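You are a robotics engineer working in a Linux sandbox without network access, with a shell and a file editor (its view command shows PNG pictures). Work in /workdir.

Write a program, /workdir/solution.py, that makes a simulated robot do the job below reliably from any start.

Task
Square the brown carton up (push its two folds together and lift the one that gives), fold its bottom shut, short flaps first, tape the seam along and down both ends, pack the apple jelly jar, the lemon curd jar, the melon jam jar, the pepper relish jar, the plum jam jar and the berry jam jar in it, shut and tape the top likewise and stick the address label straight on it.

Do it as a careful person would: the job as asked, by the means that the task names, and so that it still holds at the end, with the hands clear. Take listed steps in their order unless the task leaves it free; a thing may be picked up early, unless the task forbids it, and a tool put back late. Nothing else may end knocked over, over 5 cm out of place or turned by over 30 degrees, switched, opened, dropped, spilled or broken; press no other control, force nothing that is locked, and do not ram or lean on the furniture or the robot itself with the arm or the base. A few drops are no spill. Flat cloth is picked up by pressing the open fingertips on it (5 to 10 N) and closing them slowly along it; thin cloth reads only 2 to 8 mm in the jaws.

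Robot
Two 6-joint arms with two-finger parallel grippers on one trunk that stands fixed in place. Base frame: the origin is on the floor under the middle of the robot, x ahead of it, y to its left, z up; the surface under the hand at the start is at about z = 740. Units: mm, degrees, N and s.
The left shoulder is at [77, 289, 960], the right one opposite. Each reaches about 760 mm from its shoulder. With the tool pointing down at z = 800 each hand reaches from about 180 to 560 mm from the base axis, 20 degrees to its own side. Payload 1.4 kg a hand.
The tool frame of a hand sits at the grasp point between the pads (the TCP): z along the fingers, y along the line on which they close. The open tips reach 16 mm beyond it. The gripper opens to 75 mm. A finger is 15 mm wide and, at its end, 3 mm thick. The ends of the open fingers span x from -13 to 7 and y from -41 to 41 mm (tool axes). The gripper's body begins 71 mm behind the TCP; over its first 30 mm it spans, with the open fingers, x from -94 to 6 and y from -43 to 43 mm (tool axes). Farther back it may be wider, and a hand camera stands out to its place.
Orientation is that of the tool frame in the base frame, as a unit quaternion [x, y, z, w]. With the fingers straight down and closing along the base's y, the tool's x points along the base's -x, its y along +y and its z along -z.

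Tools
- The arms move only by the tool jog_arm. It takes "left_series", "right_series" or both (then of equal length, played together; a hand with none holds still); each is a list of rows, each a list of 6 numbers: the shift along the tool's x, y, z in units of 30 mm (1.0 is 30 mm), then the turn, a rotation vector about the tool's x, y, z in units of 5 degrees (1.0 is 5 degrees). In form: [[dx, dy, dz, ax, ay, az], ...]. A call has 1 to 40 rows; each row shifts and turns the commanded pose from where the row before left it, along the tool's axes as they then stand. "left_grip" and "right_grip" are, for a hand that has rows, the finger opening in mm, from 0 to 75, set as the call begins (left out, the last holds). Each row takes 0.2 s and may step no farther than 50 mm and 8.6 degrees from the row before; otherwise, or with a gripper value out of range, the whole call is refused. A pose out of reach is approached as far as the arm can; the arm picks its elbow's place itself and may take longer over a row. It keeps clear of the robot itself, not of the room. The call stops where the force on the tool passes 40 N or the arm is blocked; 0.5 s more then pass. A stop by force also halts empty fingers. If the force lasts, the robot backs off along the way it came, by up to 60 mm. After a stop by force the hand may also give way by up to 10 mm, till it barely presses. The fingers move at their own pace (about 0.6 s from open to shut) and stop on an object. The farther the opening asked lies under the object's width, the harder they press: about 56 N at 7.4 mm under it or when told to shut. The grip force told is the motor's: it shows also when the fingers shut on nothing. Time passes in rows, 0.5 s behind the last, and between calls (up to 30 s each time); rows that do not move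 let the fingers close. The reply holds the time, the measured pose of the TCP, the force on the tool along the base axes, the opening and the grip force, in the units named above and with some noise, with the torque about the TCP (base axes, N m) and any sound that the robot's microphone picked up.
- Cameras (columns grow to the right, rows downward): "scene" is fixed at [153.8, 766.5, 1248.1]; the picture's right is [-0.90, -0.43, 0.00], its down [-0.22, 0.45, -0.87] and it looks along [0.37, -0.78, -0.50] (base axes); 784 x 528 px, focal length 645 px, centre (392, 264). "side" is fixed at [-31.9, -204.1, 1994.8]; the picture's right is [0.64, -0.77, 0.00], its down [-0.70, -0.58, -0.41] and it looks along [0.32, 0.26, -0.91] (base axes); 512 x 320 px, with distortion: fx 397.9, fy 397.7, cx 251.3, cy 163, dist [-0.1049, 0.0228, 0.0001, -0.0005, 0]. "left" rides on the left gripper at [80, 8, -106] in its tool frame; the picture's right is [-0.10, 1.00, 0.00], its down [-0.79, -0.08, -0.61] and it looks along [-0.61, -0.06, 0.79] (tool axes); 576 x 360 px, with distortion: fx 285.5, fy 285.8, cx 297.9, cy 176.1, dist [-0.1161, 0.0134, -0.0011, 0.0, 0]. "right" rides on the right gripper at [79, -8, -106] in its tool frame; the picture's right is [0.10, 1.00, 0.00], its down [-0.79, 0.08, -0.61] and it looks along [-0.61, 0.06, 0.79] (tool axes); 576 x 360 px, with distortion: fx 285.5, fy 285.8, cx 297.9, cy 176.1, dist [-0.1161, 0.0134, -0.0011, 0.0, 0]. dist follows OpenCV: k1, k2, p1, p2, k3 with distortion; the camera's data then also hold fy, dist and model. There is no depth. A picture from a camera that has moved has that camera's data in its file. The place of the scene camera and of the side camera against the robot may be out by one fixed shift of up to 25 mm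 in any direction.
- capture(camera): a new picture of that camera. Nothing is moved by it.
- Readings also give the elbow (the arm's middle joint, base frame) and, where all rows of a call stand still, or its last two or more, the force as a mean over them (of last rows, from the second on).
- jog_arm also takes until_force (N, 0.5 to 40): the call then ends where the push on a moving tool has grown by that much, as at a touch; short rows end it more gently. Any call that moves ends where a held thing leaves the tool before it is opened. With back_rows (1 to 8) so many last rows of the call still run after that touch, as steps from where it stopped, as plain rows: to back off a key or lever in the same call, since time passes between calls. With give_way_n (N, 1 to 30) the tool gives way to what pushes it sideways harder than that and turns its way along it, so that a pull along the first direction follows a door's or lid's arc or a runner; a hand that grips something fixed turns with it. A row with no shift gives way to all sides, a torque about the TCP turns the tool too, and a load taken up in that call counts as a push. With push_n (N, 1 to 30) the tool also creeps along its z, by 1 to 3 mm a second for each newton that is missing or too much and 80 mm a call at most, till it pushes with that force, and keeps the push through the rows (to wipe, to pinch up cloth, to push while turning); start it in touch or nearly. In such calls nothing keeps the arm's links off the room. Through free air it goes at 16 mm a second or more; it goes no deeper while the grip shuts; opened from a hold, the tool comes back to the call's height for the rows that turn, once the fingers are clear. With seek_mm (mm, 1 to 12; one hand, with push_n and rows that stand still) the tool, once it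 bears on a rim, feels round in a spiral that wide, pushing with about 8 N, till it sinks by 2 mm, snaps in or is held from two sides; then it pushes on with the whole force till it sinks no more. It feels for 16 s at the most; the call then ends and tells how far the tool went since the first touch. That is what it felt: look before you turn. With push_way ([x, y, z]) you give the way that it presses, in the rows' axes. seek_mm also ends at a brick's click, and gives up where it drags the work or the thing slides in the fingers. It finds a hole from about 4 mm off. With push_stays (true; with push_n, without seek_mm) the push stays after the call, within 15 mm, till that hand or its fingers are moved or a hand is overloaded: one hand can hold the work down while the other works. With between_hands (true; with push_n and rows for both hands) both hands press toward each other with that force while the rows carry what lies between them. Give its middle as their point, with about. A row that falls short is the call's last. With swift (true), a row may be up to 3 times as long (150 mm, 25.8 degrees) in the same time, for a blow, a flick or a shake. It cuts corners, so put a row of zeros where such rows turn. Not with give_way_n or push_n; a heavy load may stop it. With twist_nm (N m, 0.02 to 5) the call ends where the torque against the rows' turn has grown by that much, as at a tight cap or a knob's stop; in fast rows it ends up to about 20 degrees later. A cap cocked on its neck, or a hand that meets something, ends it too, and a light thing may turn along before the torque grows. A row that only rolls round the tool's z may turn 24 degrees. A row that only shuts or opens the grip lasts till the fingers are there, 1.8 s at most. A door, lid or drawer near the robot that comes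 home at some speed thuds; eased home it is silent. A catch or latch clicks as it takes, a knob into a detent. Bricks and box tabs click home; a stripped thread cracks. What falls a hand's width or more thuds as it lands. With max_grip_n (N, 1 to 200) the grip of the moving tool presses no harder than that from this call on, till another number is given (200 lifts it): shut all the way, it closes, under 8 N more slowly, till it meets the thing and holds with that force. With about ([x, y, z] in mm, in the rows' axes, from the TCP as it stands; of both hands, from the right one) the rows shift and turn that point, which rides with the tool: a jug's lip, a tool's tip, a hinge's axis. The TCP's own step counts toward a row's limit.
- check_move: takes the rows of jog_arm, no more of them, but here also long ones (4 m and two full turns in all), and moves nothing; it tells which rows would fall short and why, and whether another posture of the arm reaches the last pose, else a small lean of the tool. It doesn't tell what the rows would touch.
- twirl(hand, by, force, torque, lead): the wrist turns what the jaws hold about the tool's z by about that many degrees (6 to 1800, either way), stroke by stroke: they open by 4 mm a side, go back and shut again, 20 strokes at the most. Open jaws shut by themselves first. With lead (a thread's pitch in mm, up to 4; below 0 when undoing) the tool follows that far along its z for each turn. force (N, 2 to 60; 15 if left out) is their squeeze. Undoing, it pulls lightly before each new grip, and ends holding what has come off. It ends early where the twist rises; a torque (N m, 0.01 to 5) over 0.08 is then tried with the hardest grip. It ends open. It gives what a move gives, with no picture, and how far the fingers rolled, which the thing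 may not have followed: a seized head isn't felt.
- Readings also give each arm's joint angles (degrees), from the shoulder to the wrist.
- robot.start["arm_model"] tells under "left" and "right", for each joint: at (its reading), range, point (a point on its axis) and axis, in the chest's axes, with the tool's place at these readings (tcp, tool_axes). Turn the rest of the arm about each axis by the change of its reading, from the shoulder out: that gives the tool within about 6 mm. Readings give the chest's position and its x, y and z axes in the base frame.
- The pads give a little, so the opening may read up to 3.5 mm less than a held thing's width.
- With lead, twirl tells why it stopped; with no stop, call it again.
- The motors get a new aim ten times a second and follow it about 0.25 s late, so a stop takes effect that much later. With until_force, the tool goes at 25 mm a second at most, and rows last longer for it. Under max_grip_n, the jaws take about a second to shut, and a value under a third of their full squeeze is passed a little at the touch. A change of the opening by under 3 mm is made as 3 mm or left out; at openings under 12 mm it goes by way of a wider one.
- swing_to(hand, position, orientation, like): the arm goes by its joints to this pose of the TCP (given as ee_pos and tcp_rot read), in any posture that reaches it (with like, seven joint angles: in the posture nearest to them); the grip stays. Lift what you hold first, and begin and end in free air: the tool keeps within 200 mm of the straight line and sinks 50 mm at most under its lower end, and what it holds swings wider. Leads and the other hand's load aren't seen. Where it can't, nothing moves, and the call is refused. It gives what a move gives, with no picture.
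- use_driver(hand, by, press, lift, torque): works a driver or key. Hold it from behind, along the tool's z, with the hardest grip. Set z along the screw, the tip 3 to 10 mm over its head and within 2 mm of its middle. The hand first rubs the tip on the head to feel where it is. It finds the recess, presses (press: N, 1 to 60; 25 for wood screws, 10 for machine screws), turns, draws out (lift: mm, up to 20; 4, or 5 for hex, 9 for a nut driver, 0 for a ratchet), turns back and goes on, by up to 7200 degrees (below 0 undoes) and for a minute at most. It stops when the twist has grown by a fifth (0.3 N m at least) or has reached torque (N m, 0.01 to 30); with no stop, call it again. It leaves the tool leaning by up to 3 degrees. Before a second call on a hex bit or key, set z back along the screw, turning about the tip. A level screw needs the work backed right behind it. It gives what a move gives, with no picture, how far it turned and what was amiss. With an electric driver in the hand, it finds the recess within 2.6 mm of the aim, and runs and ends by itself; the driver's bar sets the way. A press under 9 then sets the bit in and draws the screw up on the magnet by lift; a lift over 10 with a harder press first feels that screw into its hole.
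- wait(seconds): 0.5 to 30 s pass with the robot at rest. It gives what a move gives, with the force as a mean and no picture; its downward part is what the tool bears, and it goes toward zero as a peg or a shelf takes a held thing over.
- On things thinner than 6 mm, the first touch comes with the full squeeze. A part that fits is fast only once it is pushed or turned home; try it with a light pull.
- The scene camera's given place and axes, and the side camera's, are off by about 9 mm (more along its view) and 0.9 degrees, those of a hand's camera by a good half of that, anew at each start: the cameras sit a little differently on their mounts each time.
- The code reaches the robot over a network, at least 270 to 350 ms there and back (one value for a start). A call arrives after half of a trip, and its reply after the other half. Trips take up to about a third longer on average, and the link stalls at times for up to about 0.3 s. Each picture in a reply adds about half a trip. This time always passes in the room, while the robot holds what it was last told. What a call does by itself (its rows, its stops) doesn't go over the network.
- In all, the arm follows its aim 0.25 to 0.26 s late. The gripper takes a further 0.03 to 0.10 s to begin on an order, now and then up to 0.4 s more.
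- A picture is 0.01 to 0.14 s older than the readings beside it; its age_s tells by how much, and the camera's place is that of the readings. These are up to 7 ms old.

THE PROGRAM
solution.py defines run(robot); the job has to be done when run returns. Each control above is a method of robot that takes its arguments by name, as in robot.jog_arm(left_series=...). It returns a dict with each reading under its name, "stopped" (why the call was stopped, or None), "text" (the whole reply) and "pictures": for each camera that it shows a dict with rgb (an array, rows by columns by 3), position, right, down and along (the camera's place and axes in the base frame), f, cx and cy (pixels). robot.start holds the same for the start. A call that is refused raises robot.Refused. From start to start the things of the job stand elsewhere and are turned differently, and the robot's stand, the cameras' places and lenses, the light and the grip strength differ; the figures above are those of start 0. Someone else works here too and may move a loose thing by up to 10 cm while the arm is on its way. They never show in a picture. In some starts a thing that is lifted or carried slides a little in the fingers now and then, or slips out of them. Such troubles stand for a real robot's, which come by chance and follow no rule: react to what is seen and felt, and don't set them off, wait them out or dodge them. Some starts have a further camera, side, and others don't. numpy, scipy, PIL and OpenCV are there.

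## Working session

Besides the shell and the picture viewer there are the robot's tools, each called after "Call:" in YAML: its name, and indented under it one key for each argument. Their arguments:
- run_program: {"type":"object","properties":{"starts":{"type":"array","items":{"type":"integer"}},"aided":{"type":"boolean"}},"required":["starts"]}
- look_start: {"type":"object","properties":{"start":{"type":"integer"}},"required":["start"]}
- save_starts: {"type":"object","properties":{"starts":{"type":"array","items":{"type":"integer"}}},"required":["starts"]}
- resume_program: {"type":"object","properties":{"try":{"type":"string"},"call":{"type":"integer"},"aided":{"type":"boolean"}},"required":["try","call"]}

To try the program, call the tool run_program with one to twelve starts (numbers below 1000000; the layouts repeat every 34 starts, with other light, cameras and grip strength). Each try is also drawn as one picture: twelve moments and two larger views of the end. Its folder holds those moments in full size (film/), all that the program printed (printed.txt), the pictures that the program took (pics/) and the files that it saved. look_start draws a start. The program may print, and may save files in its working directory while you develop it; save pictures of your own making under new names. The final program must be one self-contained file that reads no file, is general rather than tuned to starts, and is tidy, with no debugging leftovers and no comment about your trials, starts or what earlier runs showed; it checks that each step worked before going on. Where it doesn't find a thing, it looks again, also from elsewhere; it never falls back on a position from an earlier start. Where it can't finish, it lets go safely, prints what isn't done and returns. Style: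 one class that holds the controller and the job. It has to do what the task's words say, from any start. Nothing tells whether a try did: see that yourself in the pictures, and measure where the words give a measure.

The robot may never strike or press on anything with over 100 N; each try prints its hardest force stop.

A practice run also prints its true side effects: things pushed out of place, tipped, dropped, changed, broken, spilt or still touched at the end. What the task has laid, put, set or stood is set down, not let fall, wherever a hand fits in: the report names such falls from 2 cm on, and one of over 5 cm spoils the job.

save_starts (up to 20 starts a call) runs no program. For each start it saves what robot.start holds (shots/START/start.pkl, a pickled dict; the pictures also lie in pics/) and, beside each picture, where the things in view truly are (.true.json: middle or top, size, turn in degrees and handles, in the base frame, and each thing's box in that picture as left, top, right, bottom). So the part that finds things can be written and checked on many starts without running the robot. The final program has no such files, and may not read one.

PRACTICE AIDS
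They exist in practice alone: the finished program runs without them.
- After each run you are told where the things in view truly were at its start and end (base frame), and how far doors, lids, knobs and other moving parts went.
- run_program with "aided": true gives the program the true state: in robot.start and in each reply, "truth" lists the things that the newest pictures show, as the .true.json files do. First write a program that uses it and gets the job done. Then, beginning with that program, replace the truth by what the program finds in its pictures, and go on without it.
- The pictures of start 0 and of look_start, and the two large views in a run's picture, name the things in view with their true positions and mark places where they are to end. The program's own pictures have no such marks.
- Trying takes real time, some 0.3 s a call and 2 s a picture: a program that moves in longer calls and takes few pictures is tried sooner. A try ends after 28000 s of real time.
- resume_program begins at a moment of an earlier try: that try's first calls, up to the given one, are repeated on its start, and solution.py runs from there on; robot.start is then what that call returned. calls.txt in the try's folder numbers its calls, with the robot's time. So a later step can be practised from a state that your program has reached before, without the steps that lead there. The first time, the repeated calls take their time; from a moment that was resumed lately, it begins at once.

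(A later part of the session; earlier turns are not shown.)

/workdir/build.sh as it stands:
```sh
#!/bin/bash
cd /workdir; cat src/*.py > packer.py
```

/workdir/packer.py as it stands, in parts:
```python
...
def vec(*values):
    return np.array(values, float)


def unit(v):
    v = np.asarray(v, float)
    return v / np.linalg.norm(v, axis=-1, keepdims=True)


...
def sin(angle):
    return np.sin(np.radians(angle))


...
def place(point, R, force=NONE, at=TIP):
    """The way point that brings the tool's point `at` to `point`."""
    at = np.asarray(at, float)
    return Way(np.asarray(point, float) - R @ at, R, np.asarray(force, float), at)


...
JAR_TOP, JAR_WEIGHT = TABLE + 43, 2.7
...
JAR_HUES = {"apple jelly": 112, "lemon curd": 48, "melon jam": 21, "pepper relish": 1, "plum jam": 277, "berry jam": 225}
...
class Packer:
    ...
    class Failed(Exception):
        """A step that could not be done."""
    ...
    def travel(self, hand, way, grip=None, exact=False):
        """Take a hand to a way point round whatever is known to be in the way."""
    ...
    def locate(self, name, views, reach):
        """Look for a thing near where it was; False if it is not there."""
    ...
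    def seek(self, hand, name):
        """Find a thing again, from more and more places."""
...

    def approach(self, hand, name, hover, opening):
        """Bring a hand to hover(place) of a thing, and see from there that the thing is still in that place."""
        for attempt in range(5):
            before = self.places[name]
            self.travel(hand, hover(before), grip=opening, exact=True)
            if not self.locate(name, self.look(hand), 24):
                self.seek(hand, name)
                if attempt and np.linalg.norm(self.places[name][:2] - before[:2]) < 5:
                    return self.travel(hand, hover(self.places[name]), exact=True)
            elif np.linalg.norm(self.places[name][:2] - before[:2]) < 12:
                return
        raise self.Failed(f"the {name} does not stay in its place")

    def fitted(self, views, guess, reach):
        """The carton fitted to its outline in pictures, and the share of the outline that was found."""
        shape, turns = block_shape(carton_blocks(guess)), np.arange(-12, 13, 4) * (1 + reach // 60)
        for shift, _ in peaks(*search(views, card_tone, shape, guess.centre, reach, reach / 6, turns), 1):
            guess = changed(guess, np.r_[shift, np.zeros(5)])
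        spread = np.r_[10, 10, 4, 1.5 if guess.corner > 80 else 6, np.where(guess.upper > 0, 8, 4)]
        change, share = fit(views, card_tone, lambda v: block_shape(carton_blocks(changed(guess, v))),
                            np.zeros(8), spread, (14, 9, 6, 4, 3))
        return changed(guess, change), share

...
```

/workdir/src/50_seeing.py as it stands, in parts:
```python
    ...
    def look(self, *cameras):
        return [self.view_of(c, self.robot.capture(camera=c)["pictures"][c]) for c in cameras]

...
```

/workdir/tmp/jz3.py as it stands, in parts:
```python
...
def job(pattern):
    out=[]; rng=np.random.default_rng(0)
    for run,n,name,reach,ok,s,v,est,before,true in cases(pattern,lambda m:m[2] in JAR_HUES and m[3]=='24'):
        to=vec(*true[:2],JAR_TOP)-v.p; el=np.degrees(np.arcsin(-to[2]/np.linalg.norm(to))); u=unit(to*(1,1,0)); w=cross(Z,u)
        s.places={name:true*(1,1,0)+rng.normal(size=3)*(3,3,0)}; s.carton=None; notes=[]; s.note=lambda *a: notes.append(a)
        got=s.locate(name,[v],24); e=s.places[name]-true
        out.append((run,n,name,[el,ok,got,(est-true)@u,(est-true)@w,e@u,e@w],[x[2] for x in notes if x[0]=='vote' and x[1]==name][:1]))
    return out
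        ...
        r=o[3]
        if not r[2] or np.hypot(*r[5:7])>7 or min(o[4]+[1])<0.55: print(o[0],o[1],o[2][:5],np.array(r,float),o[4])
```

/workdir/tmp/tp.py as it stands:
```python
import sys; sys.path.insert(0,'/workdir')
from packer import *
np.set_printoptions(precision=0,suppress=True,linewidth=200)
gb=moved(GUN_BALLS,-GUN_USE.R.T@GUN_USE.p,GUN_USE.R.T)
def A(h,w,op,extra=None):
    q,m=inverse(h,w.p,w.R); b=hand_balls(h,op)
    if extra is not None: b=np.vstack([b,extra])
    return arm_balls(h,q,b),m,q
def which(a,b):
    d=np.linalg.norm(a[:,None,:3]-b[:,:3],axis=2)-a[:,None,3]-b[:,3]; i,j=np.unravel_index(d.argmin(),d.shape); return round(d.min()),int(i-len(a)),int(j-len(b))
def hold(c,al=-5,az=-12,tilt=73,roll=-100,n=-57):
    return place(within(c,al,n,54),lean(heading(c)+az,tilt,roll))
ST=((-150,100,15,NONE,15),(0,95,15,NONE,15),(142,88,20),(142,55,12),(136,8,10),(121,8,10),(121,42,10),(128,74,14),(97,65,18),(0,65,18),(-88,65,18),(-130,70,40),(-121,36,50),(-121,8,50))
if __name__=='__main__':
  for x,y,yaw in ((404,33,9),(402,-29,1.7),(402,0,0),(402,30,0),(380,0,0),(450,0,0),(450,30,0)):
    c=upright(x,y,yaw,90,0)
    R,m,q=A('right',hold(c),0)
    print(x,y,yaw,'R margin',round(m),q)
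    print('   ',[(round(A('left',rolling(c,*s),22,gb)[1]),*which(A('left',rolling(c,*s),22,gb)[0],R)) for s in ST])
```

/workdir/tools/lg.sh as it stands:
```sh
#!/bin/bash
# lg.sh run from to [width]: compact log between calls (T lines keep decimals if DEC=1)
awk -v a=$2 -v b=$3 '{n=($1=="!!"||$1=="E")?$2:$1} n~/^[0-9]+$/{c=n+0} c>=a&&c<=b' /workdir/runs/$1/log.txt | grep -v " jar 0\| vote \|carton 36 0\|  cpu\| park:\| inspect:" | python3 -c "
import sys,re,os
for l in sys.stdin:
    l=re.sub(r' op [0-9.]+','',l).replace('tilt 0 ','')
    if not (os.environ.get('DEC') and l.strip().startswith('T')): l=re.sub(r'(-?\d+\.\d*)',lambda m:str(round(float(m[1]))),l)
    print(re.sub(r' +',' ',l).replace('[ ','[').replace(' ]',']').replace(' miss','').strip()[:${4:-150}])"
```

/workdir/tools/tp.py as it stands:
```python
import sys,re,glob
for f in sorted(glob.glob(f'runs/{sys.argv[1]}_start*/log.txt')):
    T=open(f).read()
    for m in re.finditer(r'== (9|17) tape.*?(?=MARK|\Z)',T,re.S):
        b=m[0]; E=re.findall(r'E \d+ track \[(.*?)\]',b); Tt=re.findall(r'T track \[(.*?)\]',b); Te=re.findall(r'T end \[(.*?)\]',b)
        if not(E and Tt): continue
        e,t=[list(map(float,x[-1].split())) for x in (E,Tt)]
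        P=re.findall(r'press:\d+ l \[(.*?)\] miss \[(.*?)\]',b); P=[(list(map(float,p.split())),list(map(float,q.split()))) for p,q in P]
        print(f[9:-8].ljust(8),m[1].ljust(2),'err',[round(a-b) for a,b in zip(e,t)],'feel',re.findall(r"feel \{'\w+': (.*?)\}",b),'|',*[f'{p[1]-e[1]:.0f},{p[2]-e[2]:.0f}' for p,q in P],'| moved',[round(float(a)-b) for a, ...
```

View /workdir/tmp/m.png

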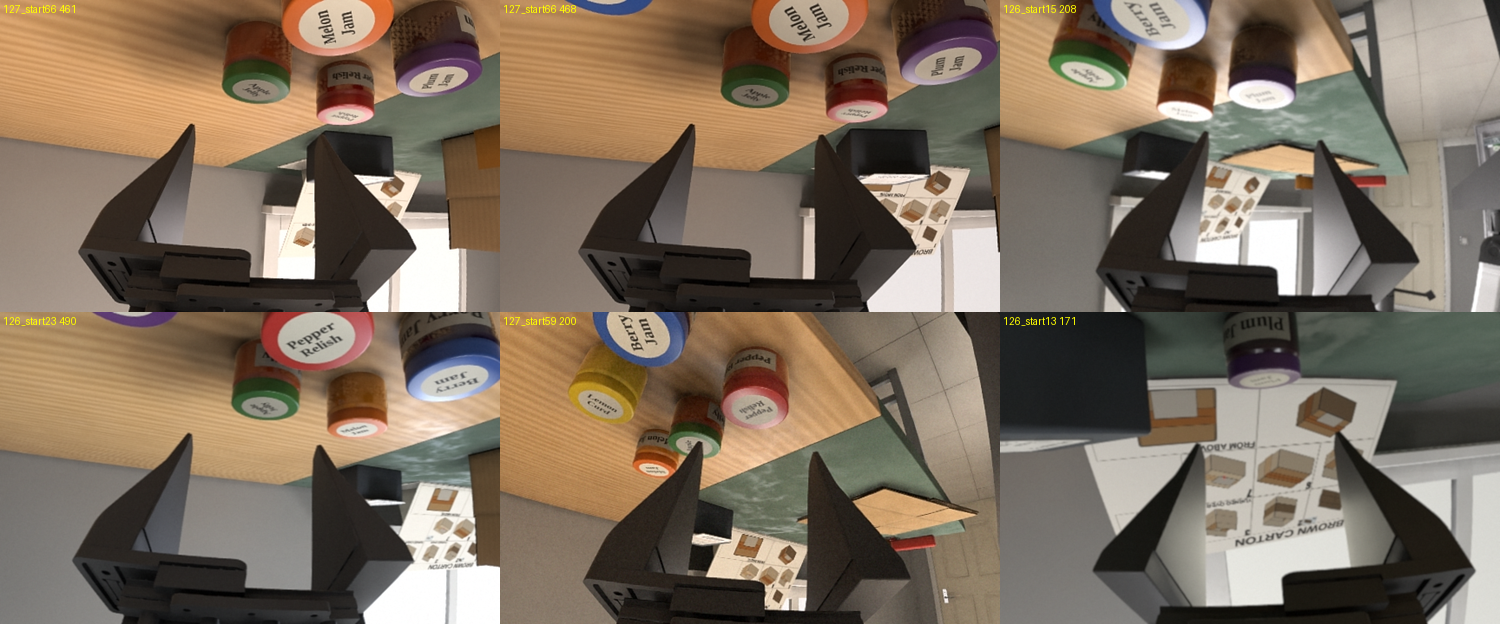

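```bash
cd /workdir; python - <<'E'
import sys; sys.path.insert(0,'tools'); from sub import *
cut('55','    def approach(self','    def fitted(self','''    def glance(self, hand, name):
        """Note a thing's place as seen from where the hand is; False if it is not about where it was
        thought to be. A view from the side tells no distance."""
        before, views = self.places[name], self.look(hand)
        if not self.locate(name, views, 24):
            return False
        sight = unit(vec(*before[:2], JAR_TOP) - views[0].p)
        if -sight[2] < sin(23 if name in JAR_HUES else 50):
            level = unit(sight * (1, 1, 0))
            self.places[name] = self.places[name] - level * (level @ (self.places[name] - before))
        return np.linalg.norm((self.places[name] - before)[:2]) < 12

    def approach(self, hand, name, hover, opening):
        """Bring a hand to hover(place) of a thing, and see that the thing is still in that place."""
        for attempt in range(5):
            before = self.places[name]
            self.travel(hand, hover(before), grip=opening, exact=True)
            if self.glance(hand, name):
                return
            self.seek(hand, name)
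            if attempt and np.linalg.norm((self.places[name] - before)[:2]) < 6:
                return self.travel(hand, hover(self.places[name]), exact=True)
        raise self.Failed(f"the {name} does not stay in its place")

''')
sub('60','''            if not self.locate(name, self.look(hand), 24):
                self.seek(hand, name)''','''            if not self.glance(hand, name):
                self.seek(hand, name)''')
E
./build.sh; sed -e "s/m\[3\]=='24'/m[3]!='24'/; s/s.locate(name,\[v\],24)/s.locate(name,[v],36)/; s/if not r\[2\] or.*: print/if True: print/; s/np.array(r,float),o\[4\]/np.array(r,float),o[5]/; s/\[:1\]))/[:1],true))/" tmp/jz3.py > tmp/jz4.py; OMP_NUM_THREADS=1 OPENBLAS_NUM_THREADS=1 python tmp/jz4.py | tail -42; grep -n "approach\|glance\|\.locate(" src/75*.py src/65*.py src/62*.py
```

```text
45 60 1 
 mean [59.2  1.   1.  -0.4  1.   0.8 -2.7] 
 sd   [0. 0. 0. 0. 0. 0. 0.]
60 91 19 
 mean [ 70.7   0.7   1.  -20.   -6.5   0.1  -0.8] 
 sd   [ 6.7  0.4  0.  34.7 10.   1.3  2.1]
126_start11 84 lemon [ 72.6   0.    1.  -43.  -38.   -0.8  -2.1] [ 279.5 -262.7    0. ]
126_start11 84 lemon [72.6  1.   1.  -1.3 -1.6 -0.7 -2.2] [ 279.5 -262.6    0. ]
126_start13 99 peppe [ 71.5   0.    1.  -85.    0.7  -1.1   0.6] [455.7 -87.7   0. ]
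126_start13 99 peppe [71.5  1.   1.  -1.   1.4 -1.2  0.5] [455.7 -87.6   0. ]
126_start13 167 plum  [61.1  1.   1.  -1.5 -2.  -1.1 -1.5] [690.8  69.7   0. ]
126_start13 174 plum  [61.2  1.   1.  -1.8 -2.2 -1.3 -1.5] [690.8  69.7   0. ]
126_start15 211 plum  [72.9  1.   1.  -2.   0.6 -0.1  0.9] [ 330.  -403.2    0. ]
126_start16 148 peppe [ 64.2   0.    1.  -80.9 -24.8  -0.1   2.1] [ 547.8 -149.7    0. ]
126_start16 148 peppe [64.2  1.   1.  -2.2 -0.4 -0.2  2.1] [ 547.8 -149.7    0. ]
126_start23 596 berry [ 72.5   0.    1.  -90.  -18.9   0.8  -3.3] [ 338.7 -335.8    0. ]
126_start23 596 berry [72.5  1.   1.   2.  -2.1  0.8 -3.2] [ 338.8 -335.9    0. ]
127_start37 131 berry [87.4  1.   1.  -0.6 -0.1 -1.3  2.9] [346.4   1.8   0. ]
127_start37 522 lemon [65.6  1.   1.   4.3 -1.6  2.1 -0.2] [ 344.1 -662.2    0. ]
127_start37 532 lemon [68.7  1.   1.   4.1 -3.8  2.  -0.3] [ 344.1 -662.3    0. ]
127_start43 295 apple [59.2  1.   1.  -0.4  1.   0.8 -2.7] [783.1  81.3   0. ]
127_start53 172 plum  [67.4  1.   1.   0.2 -1.3 -0.9  2. ] [641.1   7.7   0. ]
127_start58 579 peppe [ 78.9   0.    1.  -82.5 -12.3   2.5  -3.7] [ 465.9 -572.9    0. ]
127_start58 579 peppe [78.9  1.   1.   1.6 -7.7  2.5 -3.7] [ 465.9 -572.9    0. ]
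127_start61 169 berry [62.7  1.   1.  -0.7 -3.4 -1.2 -0.6] [ 547.8 -299.2    0. ]
127_start66 464 apple [77.8  1.   1.  -0.7 -5.9  0.8 -3.5] [ 367.7 -492.3    0. ]
src/75_turning.py:65:        self.approach("right", "label", lambda label: self.label_ways(label)[0], 56)
```

```bash
cd /workdir; tools/lg.sh 127_start43 160 200 180 | head -64; tools/lg.sh 126_start9 150 235 180 | grep -v "approach\|park\|inspect" | head -50
```

```text
160 release:1533 r [388 -495 776] [-6 -1 -1]
161 clear_table:1668 r [367 -482 843] [-4 -1 -2]
162 locate plum jam 24 True [397 -499 0] moved [4 -5 0] err [-1 -1 0]
164 approach:1487 l [731 107 834] [-4 -5 2]
165 approach:1487 l [738 110 837] [3 -2 5]
166 approach:1487 l [736 111 835] [1 -1 3]
167 locate apple jelly 24 True [757 99 0] moved [-9 5 0] err [-11 7 0]
168 pick_jar:1615 l [746 109 803] [2 2 4]
169 pick_jar:1615 l [745 106 798] [1 -1 -1]
170 pick_jar:1616 l [762 99 790] [4 0 15]
171 pick_jar:1616 l [761 99 789] [4 0 14]
172 pick_jar:1616 l [762 98 788] [4 -1 13]
173 pick_jar:1616 l [761 98 787] [3 -1 12]
174 pick_jar:1617 l [761 97 786] [4 -2 12]
175 take:1526 l [761 97 787] [4 -2 12]
175 take left apple jelly 40 [4 -2 12]
175 TROUBLE move the jars aside the left handed the apple jelly
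at ['clear_table:1663', 'pick_jar:1621', 'take:1527', 'require:984']
T trouble [492 202 747] yaw 1 corner 2 bt=1 ft=0 lt=0
179 release:1533 l [759 98 792] [1 -1 4]
180 withdraw:2263 l [717 120 822] [-6 1 -19]
182 release:1533 r [315 -345 978] [-1 0 1]
== 1 move the jars aside
186 approach:1487 l [719 98 833] [-2 -1 0]
187 approach:1487 l [724 97 840] [2 -2 7]
188 approach:1487 l [722 98 832] [0 -1 -1]
189 locate apple jelly 24 True [758 94 0] moved [0 -5 0] err [-18 5 0]
190 pick_jar:1615 l [743 92 802] [0 -2 2]
191 pick_jar:1615 l [743 95 800] [0 1 0]
!! 192 stopped in row 7 (left hand): the arm was blocked; the commanded pose is now the measured one []
192 TROUBLE move the jars aside stopped in row 7 (left hand): the arm was blocked; the commanded pose is now the measured one
at ['clear_table:1663', 'pick_jar:1616', 'go:1121', 'move:1099', 'play:1085']
T trouble [474 209 748] yaw 2 corner 2 bt=0 ft=0 lt=0
196 release:1533 l [769 93 800] [2 0 8]
197 withdraw:2263 l [724 95 838] [-3 2 -8]
198 release:1533 r [324 -347 976] [1 0 0]
== 1 move the jars aside
150 set_down:1539 r [392 -495 777] [-3 -1 4]
151 release:1533 r [388 -493 767] [-7 1 -6]
152 clear_table:1658 r [376 -478 844] [1 0 -1]
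153 locate plum jam 24 True [392 -497 0] moved [-3 -3 0] err [-5 0 0]
158 locate apple jelly 24 True [756 104 0] moved [-12 9 0] err [-14 10 0]
163 locate apple jelly 24 True [757 105 0] moved [1 2 0] err [-12 12 0]
164 pick_jar:1608 l [746 116 800] [1 0 1]
165 pick_jar:1609 l [762 104 786] [4 -2 11]
166 pick_jar:1609 l [757 104 776] [-1 -1 1]
167 take:1526 l [757 104 776] [0 -1 1]
167 take left apple jelly 40 [0 -1 1]
167 TROUBLE move the jars aside the left handed the apple jelly
at ['clear_table:1653', 'pick_jar:1611', 'take:1527', 'require:984']
T trouble [485 206 747] yaw 2 tilt 1 corner 2 bt=0 ft=0 lt=0
171 release:1533 l [754 106 778] [0 0 0]
172 withdraw:2240 l [716 134 812] [-6 1 -20]
174 release:1533 r [316 -344 978] [-1 1 1]
== 1 move the jars aside
180 locate apple jelly 24 True [757 103 0] moved [0 -2 0] err [-12 9 0]
181 pick_jar:1608 l [745 112 805] [1 1 6]
182 pick_jar:1608 l [744 111 798] [0 0 -1]
183 pick_jar:1609 l [761 104 785] [4 0 10]
184 pick_jar:1609 l [758 104 775] [0 1 0]
185 take:1526 l [758 104 774] [0 1 0]
185 take left apple jelly 40 [0 1 0]
185 TROUBLE move the jars aside the left handed the apple jelly
at ['clear_table:1653', 'pick_jar:1611', 'take:1527', 'require:984']
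T trouble [458 209 747] yaw 10 tilt 1 corner 2 bb=0 bt=0 ft=0 lt=0
189 release:1533 l [762 102 772] [1 0 0]
190 withdraw:2240 l [720 123 810] [-7 1 -18]
191 release:1533 r [319 -344 971] [0 0 -1]
== 1 move the jars aside
198 locate apple jelly 24 True [762 103 0] moved [5 -1 0] err [-12 9 0]
199 pick_jar:1608 l [751 110 803] [1 0 4]
200 pick_jar:1608 l [750 111 801] [0 1 2]
201 pick_jar:1609 l [770 104 794] [8 1 19]
202 pick_jar:1609 l [766 104 775] [4 1 0]
203 pick_jar:1609 l [767 102 778] [4 0 3]
204 take:1526 l [766 102 777] [3 0 2]
204 take left apple jelly 40 [3 0 2]
204 TROUBLE move the jars aside the left handed the apple jelly
at ['clear_table:1653', 'pick_jar:1611', 'take:1527', 'require:984']
T trouble [423 214 747] yaw 12 tilt 1 corner 2 bt=0 ft=0 lt=0
208 release:1533 l [771 99 786] [2 -1 10]
209 withdraw:2240 l [723 121 804] [-11 1 -26]
211 release:1533 r [321 -347 977] [0 0 1]
== 1 move the jars aside
218 locate apple jelly 24 True [768 103 0] moved [5 0 0] err [-12 11 0]
219 pick_jar:1608 l [764 113 816] [8 0 18]
220 pick_jar:1608 l [747 116 786] [-9 3 -13]
```

```bash
cd /workdir; tools/lg.sh 127_start66 670 712 190 | head -60; grep -n "" runs/127_start66/calls.txt | sed -n 690,700p | cut -c1-260; grep -h "blocked" runs/12[4567]_start*/log.txt | grep TROUBLE | cut -c1-120; grep -A1 "TROUBLE.*blocked" runs/12[4567]_start*/log.txt | grep " at " | cut -c1-200
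```

```text
670 push:1956 r [413 81 856] [-1 0 4] l [456 145 849] [2 2 1]
671 push:1956 r [365 80 909] [-1 -2 -5] l [456 145 849] [2 2 1]
E 675 track [422 55 794] yaw -2 corner 93 [85 85 48 89]
T track [422 55 792] yaw -2 corner 87 bt=48 fb=90 ft=82 lb=90 lt=94 rt=93
J lem[-71 -40 -23] app[-72 34 -23] ber[69 -30 -23] pep[72 45 -23] mel[-7 -36 -25] plu[-5 36 -27]
677 fold_long_flaps:1982 r [402 -31 914] [0 -1 1]
678 fold_long_flaps:1983 r [413 -31 864] [-4 -1 2]
679 fold_long_flaps:1984 l [454 146 856] [2 2 -3]
680 release:1533 l [450 145 857] [-1 2 -2]
681 fold_long_flaps:1986 l [431 189 862] [1 0 -3]
682 fold_long_flaps:1987 r [427 -24 858] [8 6 11]
T end [420 55 792] yaw -1 corner 87 bt=90 ft=88 lt=90 rb=90 rt=90
J lem[-72 -40 -23] app[-73 33 -23] ber[68 -31 -23] pep[71 45 -23] mel[-9 -37 -25] plu[-6 36 -27]
MARK 16 call 684 t 1807
== 16 tack the top
685 approach:1487 l [436 388 823] [0 -1 3]
686 approach:1487 l [439 390 821] [3 2 1]
687 approach:1487 l [433 389 818] [-3 0 -2]
688 gun 1 1
688 locate gun 24 True [490 352 -50] moved [0 1 -1] err [1 -1 0]
689 take_gun:1996 l [434 390 745] [-2 -1 0]
690 take:1526 l [435 390 745] [-1 0 0]
690 take left gun 22 [-2 -1 -1]
691 take_gun:1999 l [432 388 760] [-4 -2 -5]
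692 tack:2078 l [428 275 901] [-3 0 -3]
693 tack:2079 l [418 75 874] [-5 0 -7]
!! 694 stopped in row 3 (left hand): the arm was blocked; the commanded pose is now the measured one []
694 TROUBLE tack the top stopped in row 3 (left hand): the arm was blocked; the commanded pose is now the measured one
at ['tack:2079', 'go:1123', 'settle:1118', 'play:1085']
T trouble [420 54 792] yaw -1 corner 87 bt=87 ft=84 rb=90 rt=90
J lem[-72 -39 -22] app[-73 34 -22] ber[68 -30 -23] pep[71 46 -23] mel[-8 -37 -25] plu[-6 37 -27]
698 put_back:2250 l [447 104 1077] [2 -1 5]
699 TROUBLE tack the top row 15 steps farther than a row can; nothing moved
at ['put_back:2252', 'bring_down:1545', 'travel:1217', 'play:1074']
T trouble [420 54 792] yaw -1 corner 87 bt=84 ft=77 rb=90 rt=90
J lem[-72 -39 -23] app[-73 34 -23] ber[68 -30 -23] pep[71 46 -23] mel[-8 -36 -25] plu[-6 37 -27]
703 put_back:2250 l [447 104 1078] [0 0 0]
703 TROUBLE tack the top there is no free way for the left hand
at ['put_back:2252', 'bring_down:1545', 'travel:1211', 'require:984']
T trouble [420 54 792] yaw -1 corner 87 bt=84 ft=76 rb=90 rt=90
J lem[-72 -39 -23] app[-73 34 -23] ber[68 -30 -23] pep[71 46 -23] mel[-8 -37 -25] plu[-6 37 -27]
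707 put_back:2250 l [447 103 1078] [0 0 0]
707 TROUBLE tack the top there is no free way for the left hand
at ['put_back:2252', 'bring_down:1545', 'travel:1211', 'require:984']
T trouble [420 54 792] yaw -1 corner 87 bt=82 ft=76 rb=90 rt=90
J lem[-72 -39 -23] app[-73 34 -23] ber[68 -30 -23] pep[71 46 -23] mel[-8 -36 -25] plu[-6 37 -27]
711 put_back:2250 l [447 103 1078] [0 0 0]
711 TROUBLE tack the top there is no free way for the left hand
at ['put_back:2252', 'bring_down:1545', 'travel:1211', 'require:984']
T trouble [420 54 792] yaw -1 corner 87 bt=81 ft=76 rb=90 rt=90
J lem[-72 -39 -23] app[-73 34 -23] ber[68 -30 -23] pep[71 46 -23] mel[-8 -36 -25] plu[-6 37 -27]
690:690 1821.2 s jog_arm
691:691 1822.8 s jog_arm
692:692 1830.8 s jog_arm
693:693 1834.1 s jog_arm
694:694 1836.0 s jog_arm
695:695 1836.3 s capture
696:696 1837.5 s swing_to
697:697 1838.6 s swing_to
698:698 1839.9 s jog_arm
699:699 1840.9 s capture
700:700 1842.1 s swing_to
   192 TROUBLE move the jars aside stopped in row 7 (left hand): the arm was blocked; the commanded pose is now the meas
   694 TROUBLE tack the top stopped in row 3 (left hand): the arm was blocked; the commanded pose is now the measured on
runs/127_start43/log.txt-     at ['clear_table:1663', 'pick_jar:1616', 'go:1121', 'move:1099', 'play:1085']
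runs/127_start66/log.txt-     at ['tack:2079', 'go:1123', 'settle:1118', 'play:1085']
```

```bash
cd /workdir; cat tools/box.py; python tools/tp.py 127 | head -60
```

```text
"""box.py run_start step ... : crops of the carton in the last track views before a call"""
import sys,glob,pickle,json; sys.path.insert(0,'/workdir')
from packer import *
from PIL import Image, ImageDraw
def crop(f,c,size=170,out=300):
    J=json.load(open(f[:-3]+'json')); im=Image.open(f).convert('RGB')
    d=np.array(c)-J['position']; z=d@J['along']; 
    if z<50: return None
    u,v=J['cx']+J['f']*(d@J['right'])/z, J['cy']+J['f']*(d@J['down'])/z; r=size*J['f']/z
    if not(0<u<im.size[0] and 0<v<im.size[1]): return None
    return im.crop((int(u-r),int(v-r),int(u+r),int(v+r))).resize((out,out),Image.BICUBIC)
if __name__=='__main__':
    tiles=[]
    for a in sys.argv[1:]:
        run,k=a.split(':'); st=sorted(glob.glob(f'runs/{run}/{k}_*.state'))[-1]; D=pickle.load(open(st,'rb')); c=D['carton'].centre; t=D['clock']
        for f in sorted(glob.glob(f'runs/{run}/pics/*.png')):
            J=json.load(open(f[:-3]+'json'))
            if 'position' not in J: print(J.keys()); break
        L=[l.split() for l in open(f'runs/{run}/calls.txt')]
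        caps=[int(l[0]) for l in L if l[-1]=='capture']; fs=sorted(glob.glob(f'runs/{run}/pics/*.png'),key=lambda f:int(f.split('/')[-1].split('_')[0]))[-len(caps):]
        for n,f in zip(caps,fs):
            if D['calls']-3<=n<=D['calls']:
                im=crop(f,c,140)
                if im: ImageDraw.Draw(im).text((2,2),f'{run} {n}',fill='yellow'); tiles.append(im)
    W=min(4,len(tiles)); m=Image.new('RGB',(300*W,300*((len(tiles)+W-1)//W)))
    for i,im in enumerate(tiles): m.paste(im,(i%W*300,i//W*300))
    m.save('tmp/m.png')
start37  9  err [-1, 1, 1] feel ['-4.7', '4.0'] | -123,-1 -123,-0 -121,44 -118,49 118,31 117,30 117,1 118,-2 | moved [1, 3]
start37  17 err [-1, 2, 1] feel ['-2.4', '-0.1'] | -124,3 -124,4 -123,39 -123,41 119,40 118,41 118,4 117,3 | moved [0, 0]
start53  9  err [0, 2, 1] feel ['-4.6', '1.5'] | -122,-4 -119,-4 -113,50 -118,54 123,30 123,30 122,1 124,-3 | moved [0, 4]
start58  9  err [3, 3, 1] feel ['-7.6', '6.6'] | -117,-5 -117,-4 -113,41 -113,44 123,32 122,33 122,1 122,0 | moved [1, 2]
start58  17 err [0, 0, 2] feel ['-5.5', '7.0'] | -115,-2 -114,-1 -113,39 -115,40 122,30 121,30 120,-4 120,-6 | moved [0, 0]
start59  9  err [0, 1, 1] feel ['-4.4', '3.3'] | -123,1 -123,1 -65,60 -112,60 117,34 116,33 115,3 116,3 | moved [0, -1]
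start59  17 err [0, 1, 2] feel ['-2.8', '5.4'] | -124,-3 -123,-3 -121,36 -122,38 117,37 115,38 114,-1 115,-2 | moved [0, 1]
start61  9  err [1, 0, 1] feel ['-4.8', '7.4'] | -124,-3 -123,-3 -85,56 -112,55 117,30 116,28 116,-2 117,-4 | moved [1, 2]
start61  17 err [0, 1, 2] feel ['-3.9', '5.9'] | -123,-1 -122,-2 -121,38 -122,41 115,38 113,37 113,-2 113,-4 | moved [0, 1]
start62  9  err [0, 2, 1] feel ['-3.3', '-1.3'] | -123,-4 -122,-4 -118,46 -120,48 123,34 122,35 121,4 122,3 | moved [0, 4]
start62  17 err [-1, 2, 2] feel ['-1.2', '-0.4'] | -123,-1 -123,-1 -120,34 -122,36 120,38 117,38 117,1 118,-0 | moved [0, 0]
start64  9  err [0, 2, 1] feel ['-4.2', '0.7'] | -125,-4 -122,-5 -121,48 -124,51 118,33 116,32 116,2 116,1 | moved [0, 3]
start64  17 err [-1, 2, 2] feel ['-2.6', '1.0'] | -126,-0 -124,-1 -123,35 -124,38 114,38 112,38 112,1 113,-0 | moved [0, 0]
start65  9  err [-1, 0, 1] feel ['-3.1', '2.0'] | -126,-2 -126,-0 -121,54 -124,56 115,35 113,33 113,4 114,2 | moved [2, 1]
start65  17 err [-2, -1, 2] feel ['-2.2', '-0.0'] | -126,2 -124,3 -123,39 -124,40 120,41 118,42 118,4 118,2 | moved [0, 1]
start66  9  err [1, 0, 1] feel ['-4.1', '3.3'] | -122,-1 -121,-2 -120,43 -124,49 119,30 118,29 118,2 118,-2 | moved [2, 1]
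start67  9  err [0, 2, 1] feel ['-3.0', '6.2'] | -126,-1 -125,-0 -122,42 -121,44 115,30 114,28 114,1 114,-2 | moved [-1, 3]
start67  17 err [-1, 1, 2] feel ['-1.6', '5.9'] | -126,2 -124,3 -121,39 -125,39 115,34 112,35 112,-4 112,-5 | moved [0, 1]
```

```bash
cd /workdir; python tools/box.py 127_start59:10 127_start61:10 127_start65:10 127_start58:19 127_start59:19 127_start61:19 127_start37:19 127_start62:19
```

```text
(no output)
```

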